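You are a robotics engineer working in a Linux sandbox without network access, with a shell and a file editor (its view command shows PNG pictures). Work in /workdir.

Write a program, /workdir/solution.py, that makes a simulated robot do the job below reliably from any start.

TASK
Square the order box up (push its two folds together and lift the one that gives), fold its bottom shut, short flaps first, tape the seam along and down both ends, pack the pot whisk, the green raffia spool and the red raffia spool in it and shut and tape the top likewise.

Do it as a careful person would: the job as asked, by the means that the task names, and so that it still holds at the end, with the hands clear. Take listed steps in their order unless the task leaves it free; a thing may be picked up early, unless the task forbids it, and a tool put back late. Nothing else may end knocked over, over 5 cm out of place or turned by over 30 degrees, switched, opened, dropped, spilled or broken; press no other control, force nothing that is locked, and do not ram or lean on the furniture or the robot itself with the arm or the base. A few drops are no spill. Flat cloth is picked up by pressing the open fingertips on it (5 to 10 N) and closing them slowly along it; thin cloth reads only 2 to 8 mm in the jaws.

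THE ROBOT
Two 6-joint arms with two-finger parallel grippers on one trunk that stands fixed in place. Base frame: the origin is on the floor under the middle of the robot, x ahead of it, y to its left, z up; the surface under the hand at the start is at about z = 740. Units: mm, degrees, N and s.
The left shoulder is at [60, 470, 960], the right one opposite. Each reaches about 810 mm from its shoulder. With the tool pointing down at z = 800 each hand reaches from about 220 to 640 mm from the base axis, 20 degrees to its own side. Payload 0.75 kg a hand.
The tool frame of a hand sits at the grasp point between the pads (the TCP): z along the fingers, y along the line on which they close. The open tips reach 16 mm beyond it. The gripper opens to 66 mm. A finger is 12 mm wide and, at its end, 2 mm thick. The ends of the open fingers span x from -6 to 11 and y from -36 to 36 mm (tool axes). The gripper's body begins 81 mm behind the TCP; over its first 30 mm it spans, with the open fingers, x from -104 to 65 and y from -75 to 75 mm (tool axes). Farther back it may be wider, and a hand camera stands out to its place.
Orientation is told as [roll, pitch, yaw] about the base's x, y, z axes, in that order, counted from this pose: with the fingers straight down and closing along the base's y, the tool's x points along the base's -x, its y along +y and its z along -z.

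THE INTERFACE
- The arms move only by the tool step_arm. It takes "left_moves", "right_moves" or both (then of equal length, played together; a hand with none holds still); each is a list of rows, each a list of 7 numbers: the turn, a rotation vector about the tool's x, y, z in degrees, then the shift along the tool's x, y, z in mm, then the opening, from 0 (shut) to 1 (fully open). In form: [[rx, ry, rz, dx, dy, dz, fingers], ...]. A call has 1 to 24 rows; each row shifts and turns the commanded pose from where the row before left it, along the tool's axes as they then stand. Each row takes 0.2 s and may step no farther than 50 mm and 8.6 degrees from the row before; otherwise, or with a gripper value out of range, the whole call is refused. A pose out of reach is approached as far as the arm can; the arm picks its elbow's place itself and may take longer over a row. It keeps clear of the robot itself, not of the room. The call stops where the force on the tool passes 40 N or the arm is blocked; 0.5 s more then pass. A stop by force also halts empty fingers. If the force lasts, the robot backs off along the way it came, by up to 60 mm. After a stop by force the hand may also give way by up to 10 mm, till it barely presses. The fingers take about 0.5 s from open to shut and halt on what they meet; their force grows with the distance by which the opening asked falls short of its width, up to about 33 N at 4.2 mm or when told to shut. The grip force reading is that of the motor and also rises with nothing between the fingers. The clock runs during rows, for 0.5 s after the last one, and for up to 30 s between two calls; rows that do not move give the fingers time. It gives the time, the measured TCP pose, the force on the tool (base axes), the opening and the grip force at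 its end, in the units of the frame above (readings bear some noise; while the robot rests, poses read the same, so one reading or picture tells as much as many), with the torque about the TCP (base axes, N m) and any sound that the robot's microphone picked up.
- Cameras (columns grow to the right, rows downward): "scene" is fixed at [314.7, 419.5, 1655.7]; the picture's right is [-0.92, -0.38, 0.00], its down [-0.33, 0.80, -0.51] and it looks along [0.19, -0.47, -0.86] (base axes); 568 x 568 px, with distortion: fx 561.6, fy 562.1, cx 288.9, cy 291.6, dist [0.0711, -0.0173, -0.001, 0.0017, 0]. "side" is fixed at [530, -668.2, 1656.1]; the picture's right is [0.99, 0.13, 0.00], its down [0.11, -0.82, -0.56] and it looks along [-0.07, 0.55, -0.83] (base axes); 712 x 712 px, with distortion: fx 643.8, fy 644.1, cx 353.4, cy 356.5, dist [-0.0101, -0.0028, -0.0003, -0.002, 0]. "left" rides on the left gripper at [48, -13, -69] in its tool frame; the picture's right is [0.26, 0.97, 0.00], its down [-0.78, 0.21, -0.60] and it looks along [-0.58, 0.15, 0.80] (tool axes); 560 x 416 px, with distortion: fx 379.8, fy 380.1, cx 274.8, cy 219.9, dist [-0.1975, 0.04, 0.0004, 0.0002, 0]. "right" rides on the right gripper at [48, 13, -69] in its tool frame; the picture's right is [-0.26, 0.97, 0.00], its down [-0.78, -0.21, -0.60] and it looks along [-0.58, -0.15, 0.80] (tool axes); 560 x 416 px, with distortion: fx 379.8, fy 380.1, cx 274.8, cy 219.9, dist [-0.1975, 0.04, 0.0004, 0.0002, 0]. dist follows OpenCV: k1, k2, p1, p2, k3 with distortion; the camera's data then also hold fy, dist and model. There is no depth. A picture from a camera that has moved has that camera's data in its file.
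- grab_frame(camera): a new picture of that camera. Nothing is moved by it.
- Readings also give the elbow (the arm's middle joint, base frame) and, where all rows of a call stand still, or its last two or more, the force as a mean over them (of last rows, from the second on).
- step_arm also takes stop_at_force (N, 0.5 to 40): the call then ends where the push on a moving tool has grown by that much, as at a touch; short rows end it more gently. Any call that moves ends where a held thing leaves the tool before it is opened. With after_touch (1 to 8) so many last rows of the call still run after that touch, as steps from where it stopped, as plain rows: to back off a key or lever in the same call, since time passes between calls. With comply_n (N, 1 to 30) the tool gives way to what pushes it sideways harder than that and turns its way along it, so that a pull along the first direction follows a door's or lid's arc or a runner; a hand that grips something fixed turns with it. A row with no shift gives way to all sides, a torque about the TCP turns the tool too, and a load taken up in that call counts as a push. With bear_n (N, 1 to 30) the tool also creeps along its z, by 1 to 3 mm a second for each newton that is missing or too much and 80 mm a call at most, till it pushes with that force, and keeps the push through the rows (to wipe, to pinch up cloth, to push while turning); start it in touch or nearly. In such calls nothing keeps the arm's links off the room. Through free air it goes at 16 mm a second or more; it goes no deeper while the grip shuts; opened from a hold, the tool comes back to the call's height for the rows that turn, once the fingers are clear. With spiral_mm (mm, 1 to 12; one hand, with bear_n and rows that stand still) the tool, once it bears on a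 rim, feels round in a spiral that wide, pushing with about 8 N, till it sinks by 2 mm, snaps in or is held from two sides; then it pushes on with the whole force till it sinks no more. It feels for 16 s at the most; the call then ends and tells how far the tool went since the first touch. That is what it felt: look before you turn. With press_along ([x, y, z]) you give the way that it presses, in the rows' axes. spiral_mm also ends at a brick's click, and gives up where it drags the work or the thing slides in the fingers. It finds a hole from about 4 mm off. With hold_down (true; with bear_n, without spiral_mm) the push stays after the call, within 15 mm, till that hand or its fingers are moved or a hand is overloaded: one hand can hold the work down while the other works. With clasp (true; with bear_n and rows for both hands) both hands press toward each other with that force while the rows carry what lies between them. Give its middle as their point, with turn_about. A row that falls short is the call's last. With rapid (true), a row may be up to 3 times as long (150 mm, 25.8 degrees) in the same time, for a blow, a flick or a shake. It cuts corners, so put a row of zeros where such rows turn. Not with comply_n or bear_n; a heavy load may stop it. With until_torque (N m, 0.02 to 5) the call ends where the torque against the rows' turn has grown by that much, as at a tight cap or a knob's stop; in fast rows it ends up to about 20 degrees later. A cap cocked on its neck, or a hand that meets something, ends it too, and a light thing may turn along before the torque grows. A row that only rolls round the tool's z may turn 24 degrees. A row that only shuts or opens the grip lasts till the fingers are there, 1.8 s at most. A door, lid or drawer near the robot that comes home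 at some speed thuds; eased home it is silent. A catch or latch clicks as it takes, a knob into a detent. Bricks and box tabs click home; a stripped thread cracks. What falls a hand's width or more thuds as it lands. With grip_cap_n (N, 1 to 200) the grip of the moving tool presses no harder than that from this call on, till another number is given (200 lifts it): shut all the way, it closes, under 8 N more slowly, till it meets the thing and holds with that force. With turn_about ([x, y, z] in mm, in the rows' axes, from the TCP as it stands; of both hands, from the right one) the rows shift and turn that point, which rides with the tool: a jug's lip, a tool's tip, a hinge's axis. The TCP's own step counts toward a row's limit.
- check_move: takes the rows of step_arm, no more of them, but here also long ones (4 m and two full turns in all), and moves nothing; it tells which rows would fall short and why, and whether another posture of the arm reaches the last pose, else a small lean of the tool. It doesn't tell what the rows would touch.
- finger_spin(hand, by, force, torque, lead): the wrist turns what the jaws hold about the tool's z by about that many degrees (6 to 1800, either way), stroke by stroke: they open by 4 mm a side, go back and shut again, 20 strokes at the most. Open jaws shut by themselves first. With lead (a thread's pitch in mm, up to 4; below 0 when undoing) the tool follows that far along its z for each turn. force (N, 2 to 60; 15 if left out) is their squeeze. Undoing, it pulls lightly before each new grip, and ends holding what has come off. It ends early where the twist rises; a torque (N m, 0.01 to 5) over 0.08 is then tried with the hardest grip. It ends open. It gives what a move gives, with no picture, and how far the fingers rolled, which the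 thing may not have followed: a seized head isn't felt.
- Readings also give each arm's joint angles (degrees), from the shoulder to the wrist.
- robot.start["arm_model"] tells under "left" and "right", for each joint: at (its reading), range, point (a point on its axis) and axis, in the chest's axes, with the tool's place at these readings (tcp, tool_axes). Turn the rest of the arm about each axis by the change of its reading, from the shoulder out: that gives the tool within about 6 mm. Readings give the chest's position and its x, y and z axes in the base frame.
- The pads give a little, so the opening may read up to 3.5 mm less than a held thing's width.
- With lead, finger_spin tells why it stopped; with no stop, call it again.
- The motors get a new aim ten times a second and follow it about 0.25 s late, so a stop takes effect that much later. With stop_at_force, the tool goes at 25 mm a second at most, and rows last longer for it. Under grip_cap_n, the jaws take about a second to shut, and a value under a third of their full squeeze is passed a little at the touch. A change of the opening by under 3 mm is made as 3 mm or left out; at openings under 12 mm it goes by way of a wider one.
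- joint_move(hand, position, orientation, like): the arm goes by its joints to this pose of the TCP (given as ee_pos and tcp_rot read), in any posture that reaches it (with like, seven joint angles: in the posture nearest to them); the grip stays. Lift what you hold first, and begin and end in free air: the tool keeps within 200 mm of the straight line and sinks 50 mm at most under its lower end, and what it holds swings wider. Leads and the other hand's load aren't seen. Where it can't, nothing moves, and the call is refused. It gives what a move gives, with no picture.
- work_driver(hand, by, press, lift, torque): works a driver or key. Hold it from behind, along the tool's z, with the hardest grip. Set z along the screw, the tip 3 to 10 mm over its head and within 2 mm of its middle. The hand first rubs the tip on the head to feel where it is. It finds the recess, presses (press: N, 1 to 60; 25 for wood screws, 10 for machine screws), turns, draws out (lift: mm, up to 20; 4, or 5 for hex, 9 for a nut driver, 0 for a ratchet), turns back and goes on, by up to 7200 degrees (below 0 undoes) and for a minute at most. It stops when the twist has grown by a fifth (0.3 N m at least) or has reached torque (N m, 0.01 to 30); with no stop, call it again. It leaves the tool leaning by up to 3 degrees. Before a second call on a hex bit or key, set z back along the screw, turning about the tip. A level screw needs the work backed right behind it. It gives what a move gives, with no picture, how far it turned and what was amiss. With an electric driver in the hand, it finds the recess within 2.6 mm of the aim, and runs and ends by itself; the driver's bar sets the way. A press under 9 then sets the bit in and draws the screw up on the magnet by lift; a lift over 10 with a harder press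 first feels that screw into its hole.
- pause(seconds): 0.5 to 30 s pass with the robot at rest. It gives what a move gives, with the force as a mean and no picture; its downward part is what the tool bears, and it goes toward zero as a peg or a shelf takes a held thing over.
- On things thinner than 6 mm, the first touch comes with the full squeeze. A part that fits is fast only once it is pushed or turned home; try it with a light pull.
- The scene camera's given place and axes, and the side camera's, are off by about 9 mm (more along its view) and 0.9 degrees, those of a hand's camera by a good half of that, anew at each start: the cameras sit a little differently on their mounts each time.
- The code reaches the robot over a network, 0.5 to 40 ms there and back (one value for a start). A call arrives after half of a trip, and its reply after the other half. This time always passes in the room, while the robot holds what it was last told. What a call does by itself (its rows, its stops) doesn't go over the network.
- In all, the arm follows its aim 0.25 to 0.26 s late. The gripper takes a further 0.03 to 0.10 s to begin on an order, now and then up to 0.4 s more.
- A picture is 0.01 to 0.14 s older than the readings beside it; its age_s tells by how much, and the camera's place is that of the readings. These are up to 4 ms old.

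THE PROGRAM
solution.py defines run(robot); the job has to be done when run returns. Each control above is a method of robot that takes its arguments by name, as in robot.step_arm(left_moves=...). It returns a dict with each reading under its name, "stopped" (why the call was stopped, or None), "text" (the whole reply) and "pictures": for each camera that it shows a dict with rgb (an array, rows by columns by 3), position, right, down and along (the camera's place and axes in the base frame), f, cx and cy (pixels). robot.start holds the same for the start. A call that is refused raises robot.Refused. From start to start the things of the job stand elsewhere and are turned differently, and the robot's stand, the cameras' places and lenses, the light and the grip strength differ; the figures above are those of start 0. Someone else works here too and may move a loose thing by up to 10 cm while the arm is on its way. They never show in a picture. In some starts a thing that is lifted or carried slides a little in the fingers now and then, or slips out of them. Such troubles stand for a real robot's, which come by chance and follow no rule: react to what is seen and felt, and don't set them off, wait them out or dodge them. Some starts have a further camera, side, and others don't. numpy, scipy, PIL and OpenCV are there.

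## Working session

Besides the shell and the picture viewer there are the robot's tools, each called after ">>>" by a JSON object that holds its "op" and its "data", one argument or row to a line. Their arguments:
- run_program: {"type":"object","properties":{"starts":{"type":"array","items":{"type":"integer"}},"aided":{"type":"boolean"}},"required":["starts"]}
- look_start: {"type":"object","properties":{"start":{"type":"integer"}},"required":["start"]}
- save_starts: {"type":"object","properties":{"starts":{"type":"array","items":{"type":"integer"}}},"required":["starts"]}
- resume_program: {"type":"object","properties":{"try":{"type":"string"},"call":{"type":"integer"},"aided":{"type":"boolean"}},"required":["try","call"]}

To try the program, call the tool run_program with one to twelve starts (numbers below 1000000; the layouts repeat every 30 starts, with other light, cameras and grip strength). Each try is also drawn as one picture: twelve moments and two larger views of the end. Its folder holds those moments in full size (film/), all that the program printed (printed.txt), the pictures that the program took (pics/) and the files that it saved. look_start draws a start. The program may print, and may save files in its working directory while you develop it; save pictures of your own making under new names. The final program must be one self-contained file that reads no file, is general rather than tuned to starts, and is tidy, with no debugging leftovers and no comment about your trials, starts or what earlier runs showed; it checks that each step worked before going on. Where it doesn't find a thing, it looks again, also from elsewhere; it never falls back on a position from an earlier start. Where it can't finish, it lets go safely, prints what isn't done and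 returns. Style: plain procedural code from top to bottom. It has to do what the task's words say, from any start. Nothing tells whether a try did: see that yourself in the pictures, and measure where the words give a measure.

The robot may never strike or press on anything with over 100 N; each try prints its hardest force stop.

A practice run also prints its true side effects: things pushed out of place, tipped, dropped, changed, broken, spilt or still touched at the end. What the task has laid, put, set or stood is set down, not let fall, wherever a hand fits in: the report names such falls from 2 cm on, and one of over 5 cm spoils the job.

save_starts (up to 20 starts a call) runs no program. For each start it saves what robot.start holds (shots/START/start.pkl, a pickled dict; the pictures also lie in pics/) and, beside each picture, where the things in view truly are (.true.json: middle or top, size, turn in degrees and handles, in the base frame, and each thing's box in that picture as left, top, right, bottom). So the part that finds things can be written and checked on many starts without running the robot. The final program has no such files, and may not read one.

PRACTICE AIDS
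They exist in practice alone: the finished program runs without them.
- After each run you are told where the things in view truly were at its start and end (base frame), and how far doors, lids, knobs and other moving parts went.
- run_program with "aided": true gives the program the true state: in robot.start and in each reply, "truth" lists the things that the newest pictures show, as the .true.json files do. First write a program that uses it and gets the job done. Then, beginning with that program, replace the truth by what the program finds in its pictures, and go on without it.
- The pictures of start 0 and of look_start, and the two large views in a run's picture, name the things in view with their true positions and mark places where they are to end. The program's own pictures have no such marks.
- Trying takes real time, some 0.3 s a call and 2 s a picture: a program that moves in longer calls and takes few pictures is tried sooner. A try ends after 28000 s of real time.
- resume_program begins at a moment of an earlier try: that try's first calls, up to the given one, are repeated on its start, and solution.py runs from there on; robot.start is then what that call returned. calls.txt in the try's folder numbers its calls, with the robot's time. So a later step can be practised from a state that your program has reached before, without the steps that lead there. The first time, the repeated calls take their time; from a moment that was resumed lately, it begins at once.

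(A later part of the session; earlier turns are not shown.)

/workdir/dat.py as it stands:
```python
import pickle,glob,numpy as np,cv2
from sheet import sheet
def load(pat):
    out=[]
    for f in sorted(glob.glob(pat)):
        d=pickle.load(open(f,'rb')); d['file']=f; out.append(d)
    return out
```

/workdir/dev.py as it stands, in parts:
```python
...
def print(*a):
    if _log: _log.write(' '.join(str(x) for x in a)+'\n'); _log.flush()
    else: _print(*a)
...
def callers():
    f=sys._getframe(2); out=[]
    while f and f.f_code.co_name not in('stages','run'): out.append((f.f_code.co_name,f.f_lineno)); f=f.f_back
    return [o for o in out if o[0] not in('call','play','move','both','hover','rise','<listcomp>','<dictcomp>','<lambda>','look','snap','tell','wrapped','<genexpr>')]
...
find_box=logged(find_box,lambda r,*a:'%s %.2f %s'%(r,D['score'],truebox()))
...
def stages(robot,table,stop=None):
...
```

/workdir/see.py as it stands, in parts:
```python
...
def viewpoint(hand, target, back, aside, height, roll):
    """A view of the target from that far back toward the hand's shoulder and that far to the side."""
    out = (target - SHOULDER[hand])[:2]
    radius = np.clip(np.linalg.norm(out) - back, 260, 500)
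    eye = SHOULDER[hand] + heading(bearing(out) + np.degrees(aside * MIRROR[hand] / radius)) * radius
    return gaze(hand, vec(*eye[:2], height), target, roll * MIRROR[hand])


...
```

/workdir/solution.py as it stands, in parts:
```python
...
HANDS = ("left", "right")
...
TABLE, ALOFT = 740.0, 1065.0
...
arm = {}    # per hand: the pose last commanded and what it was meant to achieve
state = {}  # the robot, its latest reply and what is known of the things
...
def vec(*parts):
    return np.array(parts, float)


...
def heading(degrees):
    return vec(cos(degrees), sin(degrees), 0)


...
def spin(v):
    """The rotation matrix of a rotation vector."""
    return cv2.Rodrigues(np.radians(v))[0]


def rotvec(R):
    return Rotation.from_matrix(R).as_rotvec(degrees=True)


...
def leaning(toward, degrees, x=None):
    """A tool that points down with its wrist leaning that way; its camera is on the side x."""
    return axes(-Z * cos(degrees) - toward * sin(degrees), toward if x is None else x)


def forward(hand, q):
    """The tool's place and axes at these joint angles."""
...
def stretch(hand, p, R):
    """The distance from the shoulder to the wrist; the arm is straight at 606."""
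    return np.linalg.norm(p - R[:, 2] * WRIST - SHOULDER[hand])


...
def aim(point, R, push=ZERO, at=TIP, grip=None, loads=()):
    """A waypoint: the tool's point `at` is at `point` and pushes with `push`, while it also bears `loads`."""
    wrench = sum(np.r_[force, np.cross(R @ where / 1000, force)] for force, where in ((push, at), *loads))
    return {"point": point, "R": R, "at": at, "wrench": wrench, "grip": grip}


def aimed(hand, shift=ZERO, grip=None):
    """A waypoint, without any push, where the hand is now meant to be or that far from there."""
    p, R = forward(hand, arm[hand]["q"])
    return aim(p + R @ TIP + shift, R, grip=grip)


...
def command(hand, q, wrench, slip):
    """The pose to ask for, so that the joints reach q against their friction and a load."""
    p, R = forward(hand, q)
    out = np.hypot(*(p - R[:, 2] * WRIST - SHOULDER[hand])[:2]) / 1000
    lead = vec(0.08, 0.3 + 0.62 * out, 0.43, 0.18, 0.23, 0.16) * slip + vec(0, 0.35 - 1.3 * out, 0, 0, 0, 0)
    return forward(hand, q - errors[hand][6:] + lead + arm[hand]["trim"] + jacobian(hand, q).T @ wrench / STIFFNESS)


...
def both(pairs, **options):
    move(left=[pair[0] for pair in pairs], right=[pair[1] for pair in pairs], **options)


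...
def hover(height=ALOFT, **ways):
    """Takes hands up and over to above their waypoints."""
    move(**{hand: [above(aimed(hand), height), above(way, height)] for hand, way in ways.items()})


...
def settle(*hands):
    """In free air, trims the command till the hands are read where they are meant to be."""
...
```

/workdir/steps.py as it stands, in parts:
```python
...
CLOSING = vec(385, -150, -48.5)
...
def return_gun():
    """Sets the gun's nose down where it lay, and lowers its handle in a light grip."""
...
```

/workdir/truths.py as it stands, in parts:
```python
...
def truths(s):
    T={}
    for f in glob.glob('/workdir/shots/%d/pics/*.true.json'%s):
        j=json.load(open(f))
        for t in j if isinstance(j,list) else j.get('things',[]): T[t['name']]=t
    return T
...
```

```bash
cd /workdir; cat see.py
```

```text
# ---------------------------------------------------------------- seeing

DARK, PLAIN, CARD, RED, GREEN = range(5)
CORNERS = np.array([[i, j, k] for i in (0, 1) for j in (0, 1) for k in (0, 1)])
MARGIN = 70
FINGER = ((14.7, (0.1, 9.7), (32.3, 33.7)), (-39.2, (-17.4, 21.6), (36.7, 54.3)))  # at two z: from and to in x and y


def look(camera):
    """A new picture without its distortion, with its pixels sorted by colour and the outlines of coloured things."""
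    picture = call("grab_frame", camera=camera)["pictures"][camera]
    view = {"camera": camera, "place": picture["position"],
            "axes": np.column_stack([picture["right"], picture["down"], picture["along"]])}
    if camera in HANDS:
        p, R, q = reading(camera)
        sag = 0.38 * (np.cross(Z, R[:, 2]) @ jacobian(camera, q)[3:]) * [0, 0, 0, 1, 1, 0]
        view.update(place=R.T @ (view["place"] - p), axes=R.T @ view["axes"], q=q + sag)
    lens = np.array([[picture["f"], 0, picture["cx"]], [0, picture.get("fy", picture["f"]), picture["cy"]], [0, 0, 1]])
    view["lens"] = lens + MARGIN * np.outer(X + Y, Z)
    size = [length + 2 * MARGIN for length in picture["rgb"].shape[1::-1]]
    maps = cv2.initUndistortRectifyMap(lens, vec(*picture.get("dist", [0] * 5)), None, view["lens"], size, cv2.CV_32FC1)
    rgb = cv2.remap(cv2.GaussianBlur(np.float32(picture["rgb"]), (0, 0), 0.9), *maps, cv2.INTER_LINEAR)
    red, green, blue = np.log(rgb + 4).transpose(2, 0, 1)
    warmth, yellow = red - green + 0.08 * green, green - blue + 0.1 * green  # the same in light and shade
    if camera not in state["table"]:
        x, y, _ = on_level(view, np.indices(size[::-1])[::-1].T, TABLE).T
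        zone = (abs(x - 450) < 150) & (abs(y + 100) < 450)
        zone &= (green > np.percentile(green[zone], 96) - 0.2) & (rgb.max(axis=2) < 252)
        state["table"][camera] = [np.median(shade[zone]) for shade in (warmth, yellow, green)]
    warmth, yellow, light = (shade - table for shade, table in zip((warmth, yellow, green), state["table"][camera]))
    lit = rgb.max(axis=2) > 0.13 * np.exp(state["table"][camera][2])
    colours = np.select([~lit, warmth > yellow + 0.3, (warmth < -0.15) & (yellow > 0.2), warmth > 0.07, light > -1.1],
                        [DARK, RED, GREEN, CARD, PLAIN], DARK)
    coloured = ndimage.binary_dilation(cv2.medianBlur(np.uint8(colours > PLAIN), 5))
    clear = ~ndimage.binary_dilation(ndimage.binary_opening(colours == DARK, np.ones((4, 4))), iterations=4)
    return {**view, "colours": np.uint8(colours), "light": light, "shades": np.dstack([warmth, yellow, light]),
            "outline": border(coloured, clear)}


def border(mask, clear):
    """Column and row of the points on the mask's edge, and whether each is clear of dark things that may hide more."""
    edges = [np.diff(mask, axis=axis) for axis in (0, 1)]
    return np.vstack([np.column_stack([np.argwhere(edge)[:, ::-1] + np.eye(2)[1 - axis] / 2, np.delete(clear, 0, axis)[edge]])
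                      for axis, edge in enumerate(edges)])


def own_fingers(views):
    """A view in the tool's frame of the open fingers: they are what stays dark in a hand's pictures."""
    view = {key: value for key, value in views[0].items() if key != "q"}
    column, row = np.int32(view["lens"][:2, 2])
    bright = ndimage.label(np.sort([each["light"] for each in views], axis=0)[-2] > -0.75)[0]
    middle = np.zeros(bright.shape, bool)
    middle[row - 140:row + 140, column - 230:column + 230] = True
    finger = np.array([[x, y, z] for z, xs, ys in FINGER for x in xs for y in ys])
    outline = border(ndimage.binary_fill_holes(bright == bright[row, column]), middle)
    return {**view, "outline": outline[outline[:, 2] > 0], "parts": [(DARK, finger), (DARK, finger * [1, -1, 1])]}


def standpoint(view):
    """The camera's place and axes when it took the picture."""
    error = errors[view["camera"]]
    p, R = forward(view["camera"], view["q"] + error[6:]) if "q" in view else (ZERO, np.eye(3))
    return p + R @ (view["place"] + error[:3]), R @ view["axes"] @ spin(error[3:6])


def on_level(view, pixels, height):
    """Where the rays through these pixels meet a level plane."""
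    eye, R = standpoint(view)
    rays = np.insert(np.asarray(pixels, float), 2, 1, axis=-1) @ (R @ np.linalg.inv(view["lens"])).T
    return eye + rays * (height - eye[2]) / np.minimum(rays[..., 2:], -1e-3)


def silhouettes(view, parts):
    """The colour and the polygon in the picture of each convex part, the farthest first."""
    eye, R = standpoint(view)
    out = []
    for colour, points in sorted(view.get("parts", parts), key=lambda part: -np.linalg.norm(part[1].mean(axis=0) - eye)):
        seen = (points - eye) @ R @ view["lens"].T
        pixels = seen[:, :2] / np.maximum(seen[:, 2:], 15)
        out.append((colour, pixels[cv2.convexHull(np.float32(pixels), returnPoints=False)[:, 0]]))
    return out


def outside(view, parts, outline):
    """How far each point of an outline lies outside the parts' silhouette; below 0 within it."""
    pixels, distance = outline[:, :2], np.full(len(outline), 1e3)
    for _, polygon in silhouettes(view, parts):
        sides = np.roll(polygon, -1, axis=0) - polygon
        normals = sides[:, ::-1] * [1, -1] / (np.hypot(*sides.T)[:, None] + 1e-9)
        distance = np.minimum(distance, (pixels @ normals.T - (polygon * normals).sum(axis=1)).max(axis=1))
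    return distance


def match(views, parts):
    """Up to 1: how well the parts' colours are seen where they would be, and none just beside them."""
    score = area = 0
    for view in views:
        seen = view["colours"][::2, ::2]
        drawn = np.zeros(seen.shape, np.uint8)
        for colour, polygon in silhouettes(view, parts):
            cv2.fillConvexPoly(drawn, np.int32(polygon * 8), colour, shift=4)
        score -= np.count_nonzero((cv2.dilate(drawn, np.ones((9, 9))) > 0) & (cv2.dilate(drawn, None) == 0) & (seen > PLAIN))
        seen, drawn = seen[drawn > 0], drawn[drawn > 0]
        weight = np.where(drawn == CARD, 1, 2)
        score += weight @ ((seen == drawn) * 1.0 - (seen == PLAIN) - 0.3 * ((seen > PLAIN) & (seen != drawn)))
        area += weight @ np.where(seen == DARK, 0.25, 1)
    return score / (area + 20)


def fit(views, shape, guess, spread, reach=(30, 10, 4)):
    """The numbers, within about `spread` of the guess, with which shape(*numbers) has the outlines seen."""
    change = np.zeros(len(guess))
    for limit in reach:
        parts = shape(*(guess + change * spread))
        near = [view["outline"][np.abs(outside(view, parts, view["outline"])) < limit * 1.5] for view in views]
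        near = [points[::len(points) // 300 + 1] for points in near]

        def misses(change):
            parts = shape(*(guess + change * spread))
            miss = np.concatenate([outside(view, parts, points) for view, points in zip(views, near)]) / (limit / 3)
            miss = np.where(np.vstack(near)[:, 2], miss, np.maximum(miss, 0))
            return np.r_[np.sign(miss) * np.sqrt(np.log1p(miss ** 2)) * 0.3, change]
        change = least_squares(misses, change, max_nfev=12, xtol=1e-4, ftol=1e-3).x
    return guess + change * spread


def best(views, shape, guesses, spread):
    """The match and the numbers of the best fit from the likeliest guesses."""
    likeliest = sorted(guesses, key=lambda guess: -match(views, shape(*guess)))[:2]
    fits = [fit(views, shape, vec(*guess), vec(*spread[:len(guess)])) for guess in likeliest]
    return max([(match(views, shape(*numbers)), numbers) for numbers in fits], key=lambda pair: pair[0])


def block(corner, *edges):
    return corner + CORNERS @ np.array(edges)


def cylinder(start, end, radius, end_radius=None):
    ring = np.array([heading(angle) for angle in range(0, 360, 18)]) @ axes(end - start, vec(0.3, 0.1, 0.9)).T
    return np.vstack([start + ring * radius, end + ring * (end_radius or radius)])


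def box_parts(middle, u, w, corner, near=(0, 0, 0, 0), far=(0, 0, 0, 0)):
    """The box with its long walls along u. The left, right, front and back flaps on the side w are `near`."""
    n = np.cross(w, u)
    across = u * cos(corner) + n * sin(corner)
    walls, flaps = [], []
    for index, side in enumerate((-1, 1, -1, 1)):
        centre, along, out, width, height, flap, length = (
            (middle + side * u * 137.5, across, side * np.cross(across, w), 75, 57, 69, 74) if index < 2 else
            (middle + side * across * 75, u, side * n, 138, 61, 134, 75.5))
        walls.append(block(centre - along * width - w * height, along * 2 * width, w * 2 * height, out * 3.5))
        for end, angle in ((w, near[index]), (-w, far[index])):
            flaps.append(block(centre + end * height - along * flap, along * 2 * flap,
                               (end * cos(angle) - out * sin(angle)) * length, (out * cos(angle) + end * sin(angle)) * 3.5))
    return [(CARD, points) for points in (np.vstack(walls), *flaps)]


def lying_box(x, y, yaw, corner=1.6):
    u = heading(yaw)
    return box_parts(vec(x, y, TABLE + 3.5 + 75 * sin(corner)), u, np.cross(u, Z), corner)


def standing_box(x, y, yaw, corner, *flaps):
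    """The box on its open top flaps, or on its shut bottom once it is turned over."""
    middle, lower = (vec(x, y, TABLE + 64.5), [90] * 4) if state["turned"] else (vec(x, y, TABLE + 136), [0] * 4)
    return box_parts(middle, heading(yaw), Z, corner, flaps, lower)


def spool(colour, x, y, yaw=None):
    """A raffia spool that stands, or lies with its axis that way."""
    axis = Z if yaw is None else heading(yaw)
    middle = vec(x, y, TABLE + (28 if yaw is None else 26))
    return [(shade, cylinder(middle + axis * start, middle + axis * end, radius))
            for shade, start, end, radius in ((CARD, -28, -25, 26), (colour, -25, 25, 23.5), (CARD, 25, 28, 26))]


def whisk(x, y, yaw):
    """The pot whisk, with its bound end that way."""
    middle, axis = vec(x, y, TABLE + 24), heading(yaw)
    return [(colour, cylinder(middle + axis * start, middle + axis * end, *radii)) for colour, start, end, *radii in
            ((CARD, -123, 62, 23, 19), (RED, 62, 76, 23), (GREEN, 76, 105, 22), (CARD, 105, 123, 18))]


def gun_parts(origin, R):
    """The tape gun. Its x points to the nose and its z along the roll's axis."""
    parts = ((CARD, cylinder(vec(35, 5, -24), vec(35, 5, 24), 54)), (RED, cylinder(vec(35, 5, 24), vec(35, 5, 26), 36)),
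             (RED, block(vec(-153, -28, -15), X * 125, Y * 21.6, Z * 30)),
             (CARD, block(vec(146, -56, -24), vec(-69, 95, 0), vec(-1, -1, 0), Z * 48)))
    return [(colour, origin + points @ R.T) for colour, points in parts]


def lying_gun(x, y, yaw):
    return gun_parts(vec(x, y, TABLE + 29), spin(Z * yaw))


# Each loose thing's shape, a colour that gives it away, and where that colour lies on it.
THINGS = {"pot whisk": (whisk, GREEN, X * 90),
          "green raffia spool": (lambda *place: spool(GREEN, *place), GREEN, ZERO),
          "red raffia spool": (lambda *place: spool(RED, *place), RED, ZERO),
          "tape gun": (lying_gun, RED, X * 35)}
GOODS = list(THINGS)[:3]


def handler(name):
    return "left" if name in GOODS else "right"


def recognise(views, name):
    """The match and the place of a thing on the table."""
    shape, colour, mark = THINGS[name]
    patches = []
    for view in views:
        _, _, sizes, middles = cv2.connectedComponentsWithStats(np.uint8(view["colours"] == colour))
        patches += list(on_level(view, middles[1:][sizes[1:, 4] > 25], TABLE + 35))
    found = [(0, None)]
    for patch in patches:
        if 150 < patch[0] < 750 and -250 < patch[1] * -MIRROR[handler(name)] < 850:
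            guesses = [(*(patch - spin(Z * yaw) @ mark)[:2], yaw) for yaw in range(0, 360, 12 if mark.any() else 45)]
            guesses += [] if mark.any() else [patch[:2] + (dx, dy) for dx in (-15, 0, 15) for dy in (-15, 0, 15)]
            found.append(best(views, shape, guesses, (25, 25, 30)))
    return max(found, key=lambda pair: pair[0])


def calibrate(views, box):
    """Finds the flat box and, from how it looks from many sides, the errors of the cameras and the joints."""
    def shape(x, y, yaw, *rest):
        errors["left"], errors["right"], errors["scene"] = np.split(vec(*rest), (12, 24))
        return lying_box(x, y, yaw)
    own = [4, 3, 6, 0.35, 0.35, 0.35, 1, 0.7, 0.7, 2.5, 1.7, 2.5]
    spread = vec(50, 50, 10, *own, *own, 9, 9, 9, 1, 1, 1)
    fingers_seen = [own_fingers([view for view in views if view["camera"] == hand]) for hand in HANDS]
    numbers = fit(views + fingers_seen, shape, np.r_[box, np.zeros(30)], spread, (45, 15, 6, 3))
    shape(*numbers)
    return numbers[:3]


def gaze(hand, eye, target, roll=0):
    """A waypoint that puts the hand's camera at `eye` and has it look at `target`."""
    along = unit(target - eye)
    R = spin(along * roll) @ axes(along, -Z) @ axes(vec(-0.58, -0.15 * MIRROR[hand], 0.8), X).T
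    return aim(eye, R, at=vec(48, 13 * MIRROR[hand], -69), grip=1)


def viewpoint(hand, target, back, aside, height, roll):
    """A view of the target from that far back toward the hand's shoulder and that far to the side."""
    out = (target - SHOULDER[hand])[:2]
    radius = np.clip(np.linalg.norm(out) - back, 260, 500)
    eye = SHOULDER[hand] + heading(bearing(out) + np.degrees(aside * MIRROR[hand] / radius)) * radius
    return gaze(hand, vec(*eye[:2], height), target, roll * MIRROR[hand])


def overview(hand, attempt=0):
    """A view of the hand's side of the table; each attempt has another."""
    back, aside = ((220, 0), (280, 170), (200, -170))[attempt % 3]
    return viewpoint(hand, vec(450, 170 if hand == "left" else -480, TABLE), back, aside, 1150, 0)


def survey():
    """Finds the flat box, and on it the errors of the cameras and the joints."""
    for attempt in range(3):
        hover(**{hand: overview(hand, attempt) for hand in HANDS})
        views = [look(camera) for camera in ("scene", *HANDS)]
        guesses = [(x, y, yaw) for x in range(300, 660, 40) for y in range(-460, 80, 40) for yaw in range(-126, -50, 12)]
        _, box = best(views, lying_box, guesses, (50, 50, 10))
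        for hand in HANDS:
            for view in ((300, 0, 1100, 0), (150, -200, 1130, -50), (80, 0, 1140, 80), (150, 200, 1130, 50)):
                move(**{hand: viewpoint(hand, vec(*box[:2], TABLE), *view)})
                views.append(look(hand))
            move(**{hand: overview(hand)})
        known = {hand: errors[hand][6:].copy() for hand in HANDS}
        box = calibrate(views, box)
        for hand in HANDS:
            arm[hand]["q"] = arm[hand]["q"] + errors[hand][6:] - known[hand]
        if min(match([view], lying_box(*box)) for view in views[3:]) > 0.75:
            return box
    raise Trouble("the flat box is not to be seen")


def seek(*names):
    """Looks over the table for these things, all of one hand's side, and notes their places."""
    hand, missing = handler(names[0]), list(names)
    for attempt in range(3):
        hover(**{hand: overview(hand, attempt)})
        views = [look("scene"), look(hand)]
        for name in missing[:]:
            score, place = recognise(views, name)
            if score > 0.38:
                state["places"][name] = place
                missing.remove(name)
        if not missing:
            break
    return missing


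def find_box(shape, *expected, free=HANDS):
    """Looks at the box from the free hands. Returns its x, y, yaw, corner and what else the shape takes."""
    expected = vec(*expected)
    target = shape(*expected)[0][1].mean(axis=0)
    for back, aside in ((330, 0), (270, 170), (270, -170)):
        hover(**{hand: viewpoint(hand, target, back, aside, 1150, 0) for hand in free})
        views = [look(camera) for camera in ("scene", *free)]
        for wide in (0, 3):
            span = range(-wide, wide + 1)
            shifts = [np.r_[x * 35, y * 35, yaw * 10, expected[3:] * 0] for x in span for y in span for yaw in span]
            score, box = best(views, shape, expected + shifts, (30, 30, 10, 12, 20, 20, 20, 20))
            if score > 0.8:
                return box
    raise Trouble("the box does not look as it should")
```

```bash
cd /workdir; cat steps.py
```

```text
# ---------------------------------------------------------------- taking and setting down loose things

def footprint(name, place):
    """Points along the middle of a good, which is about 25 mm wide on each side of them."""
    length = 100 if name == "pot whisk" else 0
    return place[:2] + np.outer(np.linspace(-length, length, 9), heading(place[-1])[:2])


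def room(name, points):
    """How far these points are from the middles of the other goods on the table."""
    others = [footprint(other, state["places"][other]) for other in GOODS if other != name and other in state["places"]]
    return min([np.linalg.norm(points[:, None] - other, axis=2).min() for other in others], default=1e3)


def grasp(name, place, high=0):
    """A waypoint for the open hand on a thing at this place, or that far above."""
    point, back = vec(*place[:2], TABLE + high), bearing(SHOULDER["left"][:2] - place[:2])
    if name == "tape gun":
        return raised_handle(place, 0, high)
    if len(place) == 3:
        return aim(point + Z * 16, leaning(heading(back + wrap(place[2] - back, 180)), 0))

    def crowding(twist):
        return abs(twist) / 10 - min(room(name, place + np.outer((-45, 45), heading(back + twist + 90)[:2])), 50)
    return aim(point + Z * 39, leaning(heading(back + min(range(-90, 91, 15), key=crowding)), 0))


def reach_for(name):
    """Puts the open fingers round a thing. Looks again on the way, as it may have been moved."""
    hand, places = handler(name), state["places"]
    for _ in range(4):
        if name not in places and seek(name):
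            break
        way = grasp(name, places[name], 125)
        peer = {**way, "point": way["point"] + way["R"][:, 0] * (110 if len(places[name]) == 3 else 50), "grip": 1}
        hover(peer["point"][2] if state.get("low") else ALOFT, **{hand: peer})
        for stage in range(2):
            move(**{hand: grasp(name, places[name], 55) if stage else peer})
            score, place = best([look(hand)], THINGS[name][0], [places[name]], (4, 4, 2) if stage else (12, 12, 6))
            if score < 0.4:
                del places[name]
                break
            if not stage:
                places[name] = place
        else:
            settle(hand)
            move(**{hand: grasp(name, places[name])}, step=14)
            return
    raise Trouble(f"the {name} is not to be found")


def holding(name):
    return gap(handler(name)) > 12


def pick(name):
    for _ in range(3):
        reach_for(name)
        fingers(left=0)
        if holding(name):
            return
        fingers(left=66)
        del state["places"][name]
    raise Trouble(f"the {name} can't be gripped")


def carry(name, goal):
    """Moves a good to another place on the table, no higher than it has to."""
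    pick(name)
    start, held = state["places"].pop(name), aimed("left")
    swing = wrap(goal[2] - start[2], 180) if name == "pot whisk" else 0
    path = [footprint(name, np.r_[start[:2] + (goal[:2] - start[:2]) * part, start[-1] + swing * part])
            for part in np.linspace(0, 1, 12)]
    lift = Z * (16 if room(name, np.vstack(path)) > 62 else 72)
    end = aim(vec(*goal[:2], held["point"][2] + 2), spin(Z * swing) @ held["R"])
    move(left=[aimed("left", lift), {**end, "point": end["point"] + lift}], step=20)
    settle("left")
    move(left=end, step=10)
    fingers(left=66)
    move(left=aimed("left", Z * 70), step=15)


def clear_goods(limit):
    """Sets the goods aside beyond this y: the whisk in one row, and the spools in its way in the next."""
    places = state["places"]
    for _ in range(8):
        missing = seek(*GOODS)
        if missing:
            raise Trouble(f"the {missing[0]} is not to be found")
        inside = {name: limit + 25 - footprint(name, places[name])[:, 1].min() for name in GOODS}
        spools = [name for name in GOODS[1:] if inside[name] > (-82 if inside["pot whisk"] > 0 else 0)]
        if spools:
            name = min(spools, key=inside.get)
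            spots = [vec(x, limit + y) for x in range(335, 590, 10) for y in (125, 150)]
            carry(name, min(spots, key=lambda spot: np.linalg.norm(spot - places[name][:2]) / 20 - min(room(name, spot[None]), 90)))
        elif inside["pot whisk"] > 0:
            carry("pot whisk", vec(455, limit + 38, 0))
        else:
            return
    raise Trouble("the goods can't be set aside")


# ---------------------------------------------------------------- squaring the box up

def slide(box, goal):
    """Slides the flat box under the fingertips; under the right hand's alone while the left can't reach it."""
    near = np.linalg.norm(box[:2] - heading(box[2])[:2] * 150 - SHOULDER["left"][:2]) < 690
    spots = {"left": -150, "right": 90} if near else {"right": 0}

    def press(place, high, force):
        points = {hand: vec(*place[:2], TABLE + 10 + high) + heading(place[2]) * along for hand, along in spots.items()}
        return {hand: aim(point, leaning(heading(bearing(SHOULDER[hand] - point)), 12), -Z * force, grip=0)
                for hand, point in points.items()}
    goal = goal if near else np.r_[goal[:2], box[2]]
    hover(**press(box, 0, 0))
    move(**press(box, 25, 0))
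    move(**press(box, 0, 7), step=8)
    move(**press(goal, 0, 7), step=12)
    move(**press(goal, 60, 0))


def make_room(box):
    """Brings the flat box where both hands reach its folds, with the goods and the tape gun out of their way."""
    if seek("tape gun"):
        raise Trouble("the tape gun is not to be found")
    gun = np.vstack([points for _, points in lying_gun(*state["places"]["tape gun"])])
    goal = vec(np.clip(box[0], 420, 460), max(box[1], -200), np.clip(box[2], -100, -80))
    while True:
        along, across, _ = ((gun - vec(*goal[:2], 0)) @ spin(Z * goal[2])).T
        if along[abs(across) < 70].min(initial=1e3) > 285 and along[abs(across) < 160].min(initial=1e3) > 235:
            break
        goal[1] += 5
    clear_goods(max(goal[1] + 290, 120))
    for attempt in range(4):
        box = find_box(lying_box, *box[:3])
        if np.all(np.abs(box - goal) < (22, 15, 6)) or attempt == 3:
            return box
        slide(box, goal)
        box = goal


def push_folds(box, height, force):
    """Pushes the folds of the flat box together on their hinge lines and lifts the right one well past square."""
    u, v = heading(box[2]), heading(box[2] + 90)
    left, right = (vec(*box[:2], TABLE) + side * u * 228 - v * 10 for side in (-1, 1))
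    brace, lifter, edge = leaning(-u, 17, -u), leaning(u, 15, -v), TIP - Y * 33
    hover(left=aim(left, brace, grip=0), right=aim(right, lifter, at=edge, grip=1))
    move(left=aim(left + Z * 15, brace), right=aim(right + Z * 15, lifter, at=edge))
    settle(*HANDS)
    move(left=aim(left - Z * 4, brace), right=aim(right - Z * 4, lifter, at=edge), step=6)
    left[2], right[2] = fingertip("left")[2], fingertip("right", edge)[2] + height
    move(left=aim(left + u * 3, brace, -Z * 2), right=aim(right - u * 3, lifter, at=edge), step=6)
    settle("right")
    move(left=[aim(left + u * 10, brace, u * push * 0.8 - Z * (2 + push / 3)) for push in (0, 5, 13)],
         right=[aim(right - u * 14, lifter, -u * push, at=edge) for push in (0, 5, 13)], step=7)
    left, flat = fingertip("left"), fingertip("right", edge)

    def folds(angle, inward, down, climb=0, out=0):
        wall = u * cos(angle) + Z * sin(angle)
        return (aim(left + wall * climb, brace, u * inward * 0.8 - Z * (2 if climb else 6)),
                aim(flat + (wall - u) * 150 + Z * (out - 5), lifter, -u * inward - Z * down, at=edge))
    both([folds(8, 13, -1), folds(8, force, 0), folds(10, force, 0)], step=5)
    call("pause", seconds=0.5)
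    both([folds(20, force - 3, 2), folds(34, 13, 2)], step=7)
    both([folds(42, 11, 2, 20), folds(52, 10, 3, 38), folds(66, 8, 4, 38), folds(80, 6, 7, 38), folds(93, 4, 10, 38)], step=8)
    move(left=[aimed("left", Z * 5 - u * 20), aimed("left", Z * 170 - u * 70)])
    move(right=[folds(*stage)[1] for stage in ((103, 2, 10), (115, 1, 8), (130, 0, 7), (137, 0, 7))], step=8)
    call("pause", seconds=6)
    move(right=[folds(angle, 0, 0, out=out)[1] for angle, out in ((125, 8), (105, 14), (90, 25), (90, 70))], step=12)


def square_up(box):
    push_folds(box, 8.7, 22)
    return find_box(lying_box, *(box[:2] - heading(box[2])[:2] * 75), box[2], 90)


# ---------------------------------------------------------------- standing the box and shutting its upper end

CLOSING = vec(385, -150, -48.5)


def opening(box):
    """The middle between the upper hinges of the standing box, and the ways along and across it."""
    return vec(*box[:2], TABLE + (125.5 if state["turned"] else 197)), heading(box[2]), heading(box[2] + 90)


def stand_up(box):
    """Takes the lying box by its upper near flap and stands it on its far end."""
    def hold(crease, u, lean, grip=None):
        return aim(crease + spin(u * lean) @ Z * 32, spin(u * lean) @ leaning(u, 0), Z * 1.5 * (grip is None), grip=grip)
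    u, v = heading(box[2]), heading(box[2] + 90)
    middle, u_end, v_end = opening(CLOSING)
    crease = vec(*box[:2], TABLE + 5 + 150 * sin(box[3])) - v * 61 + u * 75 * cos(box[3])
    top, end = vec(375, -175, TABLE + 272), middle + v_end * 77
    start = hold(crease - Z * 14 - v * 70, u, 65, grip=1)
    hover(right=start)
    move(right=start)
    settle("right")
    move(right=[hold(crease - Z * 14, u, 65, grip=1), hold(crease, u, 65, grip=1)], step=12)
    fingers(right=0)
    move(right=[hold(crease + (top - crease) * vec(0.3, 0.3, 0.6), u, 45), hold(top, unit(u + u_end), 22),
                hold(top, u_end, 3), hold(end + Z * 22, u_end, 3)], step=20)
    move(right=hold(end + Z * 2, u_end, 3), step=10)
    fingers(right=66)
    return find_box(standing_box, *CLOSING, 80, 0, 0, 0, 0)


def seat(box, goal):
    """Pinches both short flaps of the standing box, trues its corners and sets it at the goal."""
    def pinch(place, corner, high, grip=None):
        middle, u, _ = opening(place)
        across = heading(place[2] + corner)
        out = np.cross(across, Z)
        return [aim(middle + side * u * 139 + (Z * cos(14) + side * out * sin(14)) * 24 + Z * high,
                    leaning(side * out, 14, -across), grip=grip) for side in (-1, 1)]
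    start = pinch(box, box[3], 0, 1)
    hover(left=start[0], right=start[1])
    both([pinch(box, box[3], 75)])
    settle(*HANDS)
    both([start], step=15)
    fingers(left=0, right=0)
    both([pinch(box, box[3], 4), pinch(goal, 90 if state["turned"] else 100, 4), pinch(goal, 91, 0)], step=10, turn=4)
    fingers(left=66, right=66)
    return find_box(standing_box, *goal, 90, *box[4:])


def fold_shorts(box):
    """Folds both short flaps in at once, so far beyond level that they spring back no higher."""
    middle, u, v = opening(box)

    def tips(inward, high, lean, push=ZERO[:2]):
        return [aim(middle + side * u * (137 - inward) + v * 10 + Z * (high - 4), spin(-u * 6) @ leaning(side * u, lean, -v),
                    -side * u * push[0] - Z * push[1], grip=0) for side in (-1, 1)]

    def arc(angle, radius, push, lean):
        way = vec(cos(angle), sin(angle))
        return tips(radius * way[1] - 3 * way[0], radius * way[0] + 3 * way[1], lean, push * way)
    start = tips(-40, 56, 20)
    hover(left=start[0], right=start[1])
    both([start], step=20)
    settle(*HANDS)
    both([arc(*stage) for stage in ((0, 56, 2, 18), (25, 56, 5, 16), (50, 56, 4, 16), (75, 54, 4, 16), (100, 50, 4, 14),
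                                    (125, 46, 5, 10), (145, 43, 6, 5), (160, 42, 9, 0))], step=10)
    call("pause", seconds=5)
    both([tips(40, -20, 10), tips(40, 30, 15), tips(0, 100, 25)], step=15)
    return find_box(standing_box, *box[:4], 90, 90, *box[6:])


def fold_longs(box):
    """Folds both long flaps in; the left hand's open fingers stay on them, one on each."""
    middle, u, v = opening(box)
    holder, helper = leaning(heading(box[2] + 150), 33), leaning(unit(u * 0.4 - v), 46, -u)

    def touch(angle, out):
        return 75 - 58 * sin(angle) + 3 * cos(angle) + out, 58 * cos(angle) + 3 * sin(angle)

    def far(angle, push, out=0):
        across, high = touch(angle, out) if angle < 55 else (29, 46 * cos(angle) / sin(angle) + 4)
        return aim(middle - u * 45 + v * across + Z * high, holder, -push * (v * cos(angle) * (angle < 65) + Z * sin(angle)),
                   TIP + Y * 33, 1)

    def near(angle, push, out=0):
        across, high = touch(angle, out)
        return aim(middle - u * 38 - v * across + Z * high, helper, push * (v * cos(angle) - Z * sin(angle)), grip=0)
    hover(left=far(0, 0, 18), right=near(0, 0, 28))
    both([(far(0, 0, 18), near(0, 0, 28))], step=20)
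    settle(*HANDS)
    both([(far(a, push), near(b, push)) for a, b, push in
          ((0, 0, 3), (15, 25, 8), (35, 50, 9), (48, 66, 9), (60, 75, 9), (70, 78, 9))], step=8)
    move(right=[near(60, 0, 20), above(near(60, 0, 90))])
    move(left=far(90, 18), step=6)
    return find_box(standing_box, *box[:4], 90, 90, 90, 90, free=["right"])


# ---------------------------------------------------------------- taping

ROLLER, PINCH, GUN_MIDDLE = vec(142, -52, 0), vec(-57, -17, 0), vec(20, -8, 0)  # in the gun's axes
GRASP, SWING = vec(0, 0, -8), 50


def raised_handle(place, dip, high=0):
    """A waypoint for the hand on the gun's handle, with the gun tipped that far about its nose."""
    a = heading(place[2])
    nose = vec(*place[:2], TABLE + high) + spin(Z * place[2]) @ vec(153, PINCH[1], 0)
    point = nose + spin(np.cross(Z, a) * dip) @ (a * (PINCH[0] - 153) + Z * 29)
    skew = wrap(180 + bearing(nose + a * (PINCH[0] - 153) - SHOULDER["right"]) - place[2])
    return aim(point, spin(Z * (skew - np.clip(skew, -166, 166))) @ leaning(a, 0), Z * 2.5 * (dip > 0), GRASP)


def gun_at(point, u, pitch, push=ZERO):
    """A waypoint for the right hand with the gun's roller at this point and the gun upright along u."""
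    swing, length = state["hold"]
    R = spin(Y * -swing) @ np.diag([1.0, -1, -1])
    roller, weight = (GRASP + R @ (part - PINCH + X * length) for part in (ROLLER, GUN_MIDDLE))
    upright = spin(Z * bearing(u)) @ spin(Y * (pitch - 2 * cos(pitch))) @ spin(X * 90)
    return aim(point, upright @ R.T, push, roller, loads=[(Z * 4.5, weight)])


def gun_way(place):
    """Waypoints for the gun from just above its place to the side of the box, the hand turning round on the way."""
    lifted = {**raised_handle(place, SWING, 40), "wrench": aim(ZERO, DOWN, Z * 4.5, GRASP)["wrench"]}
    clear = {**lifted, "point": vec(420, -500, 1020)}
    return [lifted, clear, {**clear, "R": DOWN}]


def take_gun():
    """Takes the tape gun by its handle. In a light grip it swings nose down, along the fingers."""
    reach_for("tape gun")
    place = state["places"]["tape gun"]
    fingers(right=0, grip_cap_n=17)
    move(right=[raised_handle(place, dip) for dip in (10, 25, 40, SWING + 5)], step=15)
    fingers(right=0, grip_cap_n=200)
    state["hold"] = vec(SWING, 5)
    move(right=gun_way(place))


def return_gun():
    """Sets the gun's nose down where it lay, and lowers its handle in a light grip."""
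    place, swing = state["places"]["tape gun"], state["hold"][0]
    move(right=gun_way(place)[::-1])
    move(right=raised_handle(place, swing - 4), step=10)
    fingers(right=0, grip_cap_n=17)
    move(right=[raised_handle(place, swing * part) for part in (0.7, 0.4, 0.15, 0)], step=12)
    fingers(right=66, grip_cap_n=200)
    move(right=raised_handle(place, 0, 80), step=15)


def sampled(view, picture, origin, down, right):
    """A picture's values at the points origin + down[row] + right[column]."""
    eye, R = standpoint(view)
    seen = (origin + down[:, None] + right - eye) @ R @ view["lens"].T
    return cv2.remap(np.float32(picture), np.float32(seen[..., :2] / seen[..., 2:]), None, cv2.INTER_LINEAR)


def roller_offset(before, after, box):
    """How far the roller is beside the seam and above the flaps, as the left hand sees it from along the seam."""
    middle, u, v = opening(box)
    along, across, high = np.arange(-10, 120, 4), np.arange(-110, 110), np.arange(-30, 130)
    top = sampled(before, before["light"], middle + Z * 3, np.outer(along, u), np.outer(across[85:135], v))
    darkest = across[85:135][np.argmin(top - ndimage.median_filter(top, (1, 15)), axis=1)]
    seam = theilslopes(darkest, along)
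    change = np.clip(np.abs(after["shades"] - before["shades"]).sum(axis=2), 0.2, 0.5)
    nose = np.zeros((60, 80), np.float32)
    nose[12:48, 14:66] = 1
    scores = cv2.matchTemplate(sampled(after, change, middle + u * 200, np.outer(high, Z), np.outer(across, v)),
                               nose[:48], cv2.TM_CCOEFF_NORMED)
    _, score, _, (column, row) = cv2.minMaxLoc(scores)
    print('roller score %.2f'%score, 'seam %.1f %.1f'%(seam[1], seam[1]+seam[0]*200), across[column + 39], high[row + 12] + 9)
    return (across[column + 39] - seam[1] - seam[0] * 200, high[row + 12] + 9) if score > 0.5 else None


def tape(box):
    """Runs one strip of tape up the right wall, along the seam and down the left wall, and tears it off."""
    middle, u, v = opening(box)

    def roll(along, high, pitch, inward=0, down=0, aside=0):
        return gun_at(middle + u * along + v * aside + Z * (high + 2.5), u, pitch, -u * inward - Z * down)

    def touch(way, normal):
        """Presses the roller on; returns how much sooner than meant it has met the card."""
        move(right=way, step=6)
        return np.clip((fingertip("right", way["at"]) - way["point"]) @ normal, -12, 12)
    empty = look("left")
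    move(right=roll(260, 40, 100, aside=-80))
    for _ in range(3):
        move(right=roll(200, 30, 100))
        settle("right")
        aside, high = roller_offset(empty, look("left"), box); print(aside, high, state["hold"])
        state["hold"] += vec(aside / 3.5, np.clip(30 - high, -8, 8))
        if abs(aside) < 5:
            break
    move(right=[roll(195, 0, 125), roll(185, -30, 150), roll(172, -52, 152)], step=15)
    settle("right")
    wall = 153 + touch(roll(153, -52, 152, 6), u); print('wall',wall)
    move(right=[roll(wall, -48, 152, 6.5, -2), roll(wall, 14, 152, 6.5, -2), roll(wall + 6, 30, 150)], step=6)
    move(right=[roll(150, 36, 125), roll(136, 28, 97)], step=12)
    top = 12 + touch(roll(134, 12, 97, 0, 7), Z); print('top',top)
    for along in (80, 25, -45, -100, -140):
        top += touch(roll(along, top, 95, 2, 11), Z) * 0.7
        if along == 25:
            side, spot = leaning(unit(v - u * 0.6), 45), middle - u * 30 + v * 58 + Z * 3
            move(left=[aimed("left", Z * 30), aim(spot + Z * 35, side, grip=0), aim(spot, side), aim(spot, side, -Z * 16)], step=12)
    move(right=[roll(-152, top + 12, 85), roll(-172, 22, 55), roll(-172, -16, 18)], step=12)
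    settle("right")
    wall = -153 - touch(roll(-153, -16, 18, -6), -u); print('wall',wall)
    move(right=[roll(wall, -20, 18, -6.5, 2), roll(wall, -45, 20, -6.5, 2), roll(wall, -68, 22, -6.5, 2)], step=6)
    move(right=[roll(-180, -50, 30), roll(-205, -10, 55), roll(-205, 80, 85)], step=10)
    rise("left")
    move(right=[roll(-150, 80, 90, aside=-150), roll(150, 50, 95, aside=-200)])
```

```bash
cd /workdir; cat t7.py | head -30; cat truths.py off.py | head -60; python3 - <<'E'
from truths import truths
import numpy as np
for s in range(30):
    t=truths(s)
    f=lambda n:('%4d %4d'%tuple(t[n]['centre'][:2])+(' %4d'%t[n]['yaw'] if 'spool' not in n else '')) if n in t else '   ?'
    print(s,*[f(n)+' |' for n in('order box','pot whisk','green raffia spool','red raffia spool','red tape gun')])
E
```

```text
from solution import *
def clasp(place,height,lean,twist):
    u=heading(place[2]); m=vec(*place[:2],height)
    return [(m+s*u*141, leaning(s*u,lean)@spin(Z*s*twist)) for s in(-1,1)]
mid=vec(400,-50,-85)
for t0,t1 in((0,180),(0,-180),(180,0),(-180,0),(90,-90),(-90,90)):
    print(t0,t1)
    for pl,h,l,t in((CLOSING,866,55,t0),(mid,935,90,t0),(mid,935,90,t0+(t1-t0)/3),(mid,935,90,t0+(t1-t0)*2/3),(mid,935,90,t1),(mid,814,50,t1)):
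        print('  ',*[(inverse(hd,p-R@TIP,R),int(stretch(hd,p-R@TIP,R))) for hd,(p,R) in zip(HANDS,clasp(pl,h,l,t))])
from lib0 import *
import json,glob
def truths(s):
    T={}
    for f in glob.glob('/workdir/shots/%d/pics/*.true.json'%s):
        j=json.load(open(f))
        for t in j if isinstance(j,list) else j.get('things',[]): T[t['name']]=t
    return T
def corners(t,T):
    n=t['name']
    if 'centre' not in t: return None
    c=np.array(t['centre'])
    if 'spool' in n:
        a=np.linspace(0,6.283,24); return np.array([c+vec(26*np.cos(x),26*np.sin(x),z) for x in a for z in(-28,28)])
    if 'flap' in n:
        ax=unit(t['axis']); e=unit(c-np.array(t['pivot'])); w=73 if('left' in n or 'right' in n) else 135.5
        w-=4*(w<100)
        return np.array([c+ax*w*i+e*34.5*j+np.cross(ax,e)*1.75*k for i in(-1,1) for j in(-1,1) for k in(-1,1)])
def truecam(cam,things,R0=None):
    T={t['name']:t for t in things}; H,Wd=cam['rgb'].shape[:2]; data=[]
    for t in things:
        P=corners(t,T)
        if P is None or 'box' not in t: continue
        b=np.array(t['box'],float)
        if b[0]>2 and b[1]>2 and b[2]<Wd-2 and b[3]<H-2: data.append((P,b))
    def mk(x):
        R=Rot.from_rotvec(x[:3],degrees=True).as_matrix(); c=dict(cam); c['position']=cam['position']+x[3:]
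        for k in('right','down','along'): c[k]=R@cam[k]
        return c
    def res(x):
        c=mk(x); return np.concatenate([np.r_[project(c,P).min(0),project(c,P).max(0)]-b for P,b in data]+[x[3:]/30,x[:3]/10])
    if len(data)<2: return None
    s=least_squares(res,np.zeros(6),loss='soft_l1'); return s.x,np.abs(s.fun[:-6]).mean(),len(data),mk(s.x)
# offline harness: exec core+see and feed pickles
import sys,time
from dat import *
exec(open('/workdir/core.py').read()+open('/workdir/see.py').read())
np.set_printoptions(precision=1,suppress=True,linewidth=200)
def reset():
    state.update(table={})
    for k in errors: errors[k]=errors[k]*0
def view_of(d):
    global call,reading
    call=lambda *a,**k:{'pictures':{d['name']:d['cam']}}
    reading=lambda h:d['read'][h] if 'read' in d else (*d['pose'][h],d['q'][h])
    v=look(d['name']); v['d']=d; return v
PAL=np.uint8([[0,0,0],[200,200,200],[80,130,170],[0,0,255],[0,200,0],[0,150,255]])
def draw(v,parts=(),raw=False,crop=None):
    if raw:
        c=v['d']['cam']; K=np.array([[c['f'],0,c['cx']],[0,c['fy'],c['cy']],[0,0,1]])
        im=cv2.remap(c['rgb'][...,::-1].copy(),*cv2.initUndistortRectifyMap(K,c['dist'],None,v['lens'],v['colours'].shape[::-1],cv2.CV_32FC1),1)
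    else:
        im=PAL[v['colours']]; o=np.int32(v["outline"][v["outline"][:,2]>0]); im[o[:,1],o[:,0]]=(255,0,255)
    k=2; im=cv2.resize(im,None,fx=k,fy=k,interpolation=cv2.INTER_CUBIC if raw else cv2.INTER_NEAREST); S=silhouettes(v,parts)
    for _,p in S: cv2.polylines(im,[np.int32((p*k+(k-1)/2)*16)],True,(255,255,0),1,cv2.LINE_AA,4)
    if crop is not None and S:
        P=np.vstack([p for _,p in S])*k; c=(P.min(0)+P.max(0))/2; r=np.ptp(P,axis=0).max()/2+crop
        im=cv2.getRectSubPix(im,(int(min(2*r,1400)),)*2,(float(c[0]),float(c[1])))
    return im
def true_box(T):
0  511 -188  -96 |  432   15  -86 |  552  115 |  372  189 |    ? |
1  440   24  -73 |  502  256  -90 |  316  254 |  427  340 |    ? |
2  439 -192  -98 |  381  177 -168 |  577  145 |  285   51 |    ? |
3  455 -102 -116 |  297  252 -175 |  457  136 |  433  234 |    ? |
4  452  -71  -98 |  396  185  110 |  489  318 |  603  228 |    ? |
5  548 -264  -86 |  374   50   25 |  505  148 |  501   16 |  532 -633   34 |
6  425  -85  -90 |  478  112  -99 |  341  249 |  601  241 |    ? |
7  418 -122  -85 |  418  147   85 |  327  262 |  539  269 |    ? |
8  425 -185  -90 |  443   30  -90 |  351  214 |  544  189 |    ? |
9  411 -194  -74 |  423   17   94 |  293  166 |  457  101 |    ? |
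10  475 -135  -90 |  382  158  151 |  630  189 |  559  273 |    ? |
11  458 -164  -64 |  383   57  -76 |  451  203 |  581  151 |    ? |
12  425 -135  -90 |  443   80  -90 |  340  206 |  574  199 |    ? |
13  465 -161  -89 |  532   70  -76 |  391  210 |  322  134 |    ? |
14  435  -99  -72 |  460  154  104 |  552  282 |  416  258 |    ? |
15  425 -185  -90 |  443   30  -90 |  457  211 |  383  145 |    ? |
16  437 -208 -102 |  393   94  178 |  556  105 |  320  120 |  557 -617    5 |
17  425  -85  -90 |  477   95  -90 |  321  227 |  437  285 |    ? |
18  436 -108  -62 |  463  170  -97 |  468  328 |  677  214 |    ? |
19  383  -88  -78 |  457  151  -98 |  409  374 |  501  277 |    ? |
20  442 -106  -79 |  429   90  -85 |  365  313 |  504  270 |    ? |
21  462 -169 -106 |  421   66  -80 |  369  306 |  524  221 |    ? |
22  432 -159  -83 |  404   93   85 |  419  173 |  588  145 |    ? |
23  395 -129  -94 |  461  111  104 |  391  274 |  310  290 |    ? |
24  386 -200  -78 |  445   71  -89 |  374  219 |  477  218 |    ? |
25  398 -167 -101 |  465   60  -91 |  416  233 |  396  138 |    ? |
26  357  -87  -72 |  386  128  -78 |  344  257 |  489  235 |    ? |
27  475 -185  -90 |  493   30  -90 |  375  186 |  587  119 |  499 -601   10 |
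28  474  -47  -76 |  501  158   84 |  309  250 |  457  297 |    ? |
29  415 -194  -77 |  461   30  -98 |  557  232 |  508  122 |    ? |
```

```bash
cd /workdir; cat >> steps.py <<'E'


# ---------------------------------------------------------------- turning the box over and packing it

PACKING = vec(350, -65, -88)


def turn_over(box):
    """Clasps the end walls between the open fingertips, rolls the box over and stands it on its bottom."""
    def clasp(place, high, lean, roll, push=11, out=0):
        u = heading(place[2])
        return [aim(vec(*place[:2], TABLE + high) + side * u * (141 + out), leaning(side * u, lean) @ spin(Z * side * roll),
                    -side * u * push, grip=1) for side in (-1, 1)]
    rolling = PACKING + vec(40, 0, 0)
    start = clasp(box, 115, 32, 0, 0, 22)
    hover(left=start[0], right=start[1])
    both([start], step=20)
    settle(*HANDS)
    both([clasp(box, 115, 32, 0, 0, 2), clasp(box, 115, 32, 0)], step=6)
    both([clasp(box, 140, 32, 0), clasp(rolling, 175, 32, 0), clasp(rolling, 200, 90, 0)], step=12, turn=4)
    both([clasp(rolling, 200, 90, roll) for roll in (60, 120, 180)], turn=6)
    both([clasp(rolling, 160, 70, 180), clasp(PACKING, 115, 48, 180)], step=12, turn=4)
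    both([clasp(PACKING, 86, 48, 180), clasp(PACKING, 86, 48, 180, 0), clasp(PACKING, 90, 48, 180, 0, 30)], step=6)
    state["turned"] = True
    return find_box(standing_box, *PACKING, 90, 0, 0, 0, 0)
E
cat > fake.py <<'E'
# kinematic stand-in: import after building solution.py
import solution as S
from solution import *
def setup(**qs):
    S.state.update(heard=[],table={},places={},turned=False)
    for h in HANDS:
        q=vec(*qs.get(h,(50,20,70,0,88,0)))
        S.arm[h]=dict(q=q,grip=1.,trim=np.zeros(6),wrench=np.zeros(6),slip=np.zeros(6)); S.arm[h]['sent']=command(h,q,np.zeros(6),np.zeros(6)); S.arm[h]['ahead']=[S.aimed(h)]
    def _play(plan,**o):
        out=[]
        for h,rows in plan.items():
            S.arm[h].update(rows[-1])
            if 'q' not in rows[-1]: continue
            Q=np.array([r['q'] for r in rows]); p,R=forward(h,Q[-1]); g=rows[-1]['ahead'][0]
            e=np.linalg.norm(p+R@g['at']-g['point']); a=np.linalg.norm(rotvec(R.T@g['R']))
            out.append('%s n%d %s q5min %.0f s%.0f%s'%(h[0],len(rows),Q[-1],np.abs(Q[:,4]).min(),max(stretch(h,*forward(h,q)) for q in Q),' MISS %.0f %.0f'%(e,a) if e>1 or a>1 else ''))
        if VERB[0]: print('%s:%d'%(S.callers()+[('',0)])[0],' | '.join(out))
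    S._play=_play; S.reading=lambda h:(*forward(h,S.arm[h]['q']),S.arm[h]['q']); S.call=lambda *a,**k:None; S.gap=lambda h:40
    S.find_box=lambda shape,*e,**k:(S.hover(**{h:viewpoint(h,vec(*e[:2],800),330,0,1150,0) for h in k.get('free',HANDS)}),vec(*e))[1]
VERB=[1]
E
cat > e1.py <<'E'
TRACE.update(turn_over=('scene',)); SPLIT.update(['turn_over'])
def run(robot):
    stages(robot,[('tape',0),('back',lambda b:return_gun()),('refit',lambda box:find_box(standing_box, *box[:4], 90, 90, 90, 90)),('over',turn_over)])
E
./mk see.py steps.py dev.py e1.py; python3 - <<'E'
from fake import *
setup(); S.TRACE.clear(); S.turn_over(np.r_[CLOSING,90])
E
```

```text
turn_over:1053 l n17 [71 16 71 -13 64 25] q5min 64 s560 | r n17 [12 35 39 32 116 -107] q5min 92 s588 MISS 0 2
turn_over:1054 l n12 [71 26 96 -24 29 41] q5min 29 s517 | r n12 [13 40 71 28 86 -125] q5min 86 s580
turn_over:1056 l n4 [70 29 91 -22 31 37] q5min 30 s465 | r n4 [15 39 75 28 84 -124] q5min 84 s523
turn_over:1056 l n7 [70 30 91 -22 31 37] q5min 31 s466 | r n7 [15 38 75 29 83 -124] q5min 83 s516
turn_over:1057 l n3 [70 27 89 -20 35 35] q5min 32 s471 | r n3 [15 36 73 28 86 -122] q5min 84 s520
turn_over:1057 l n14 [41 19 95 32 47 -65] q5min 36 s472 | r n14 [24 10 109 37 54 -88] q5min 54 s511
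turn_over:1057 l n23 [29 29 117 117 73 -150] q5min 50 s466 | r n23 [8 27 122 95 87 -149] q5min 54 s393
turn_over:1058 l n10 [29 30 117 117 73 -90] q5min 73 s368 | r n10 [8 28 121 95 87 -89] q5min 87 s350
turn_over:1058 l n11 [29 30 116 117 74 -31] q5min 73 s369 | r n11 [8 28 121 95 87 -29] q5min 87 s350
turn_over:1058 l n11 [29 30 117 117 74 29] q5min 74 s368 | r n11 [8 28 122 95 87 30] q5min 87 s350
turn_over:1059 l n5 [31 26 116 103 54 40] q5min 54 s371 | r n5 [10 23 121 84 69 38] q5min 69 s347
turn_over:1059 l n6 [40 21 117 82 34 63] q5min 34 s368 | r n6 [19 15 128 72 49 51] q5min 49 s342
turn_over:1060 l n5 [40 25 118 89 34 54] q5min 34 s364 | r n5 [19 20 128 76 47 44] q5min 47 s319
turn_over:1060 l n4 [40 25 118 89 34 54] q5min 34 s363 | r n4 [19 20 128 76 47 44] q5min 47 s317
turn_over:1060 l n6 [36 22 122 88 36 52] q5min 34 s360 | r n6 [13 18 130 73 50 43] q5min 48 s316
turn_over:1062 l n30 [55 -9 96 11 87 -8] q5min 36 s453 | r n30 [48 -9 97 10 94 -6] q5min 52 s445
```

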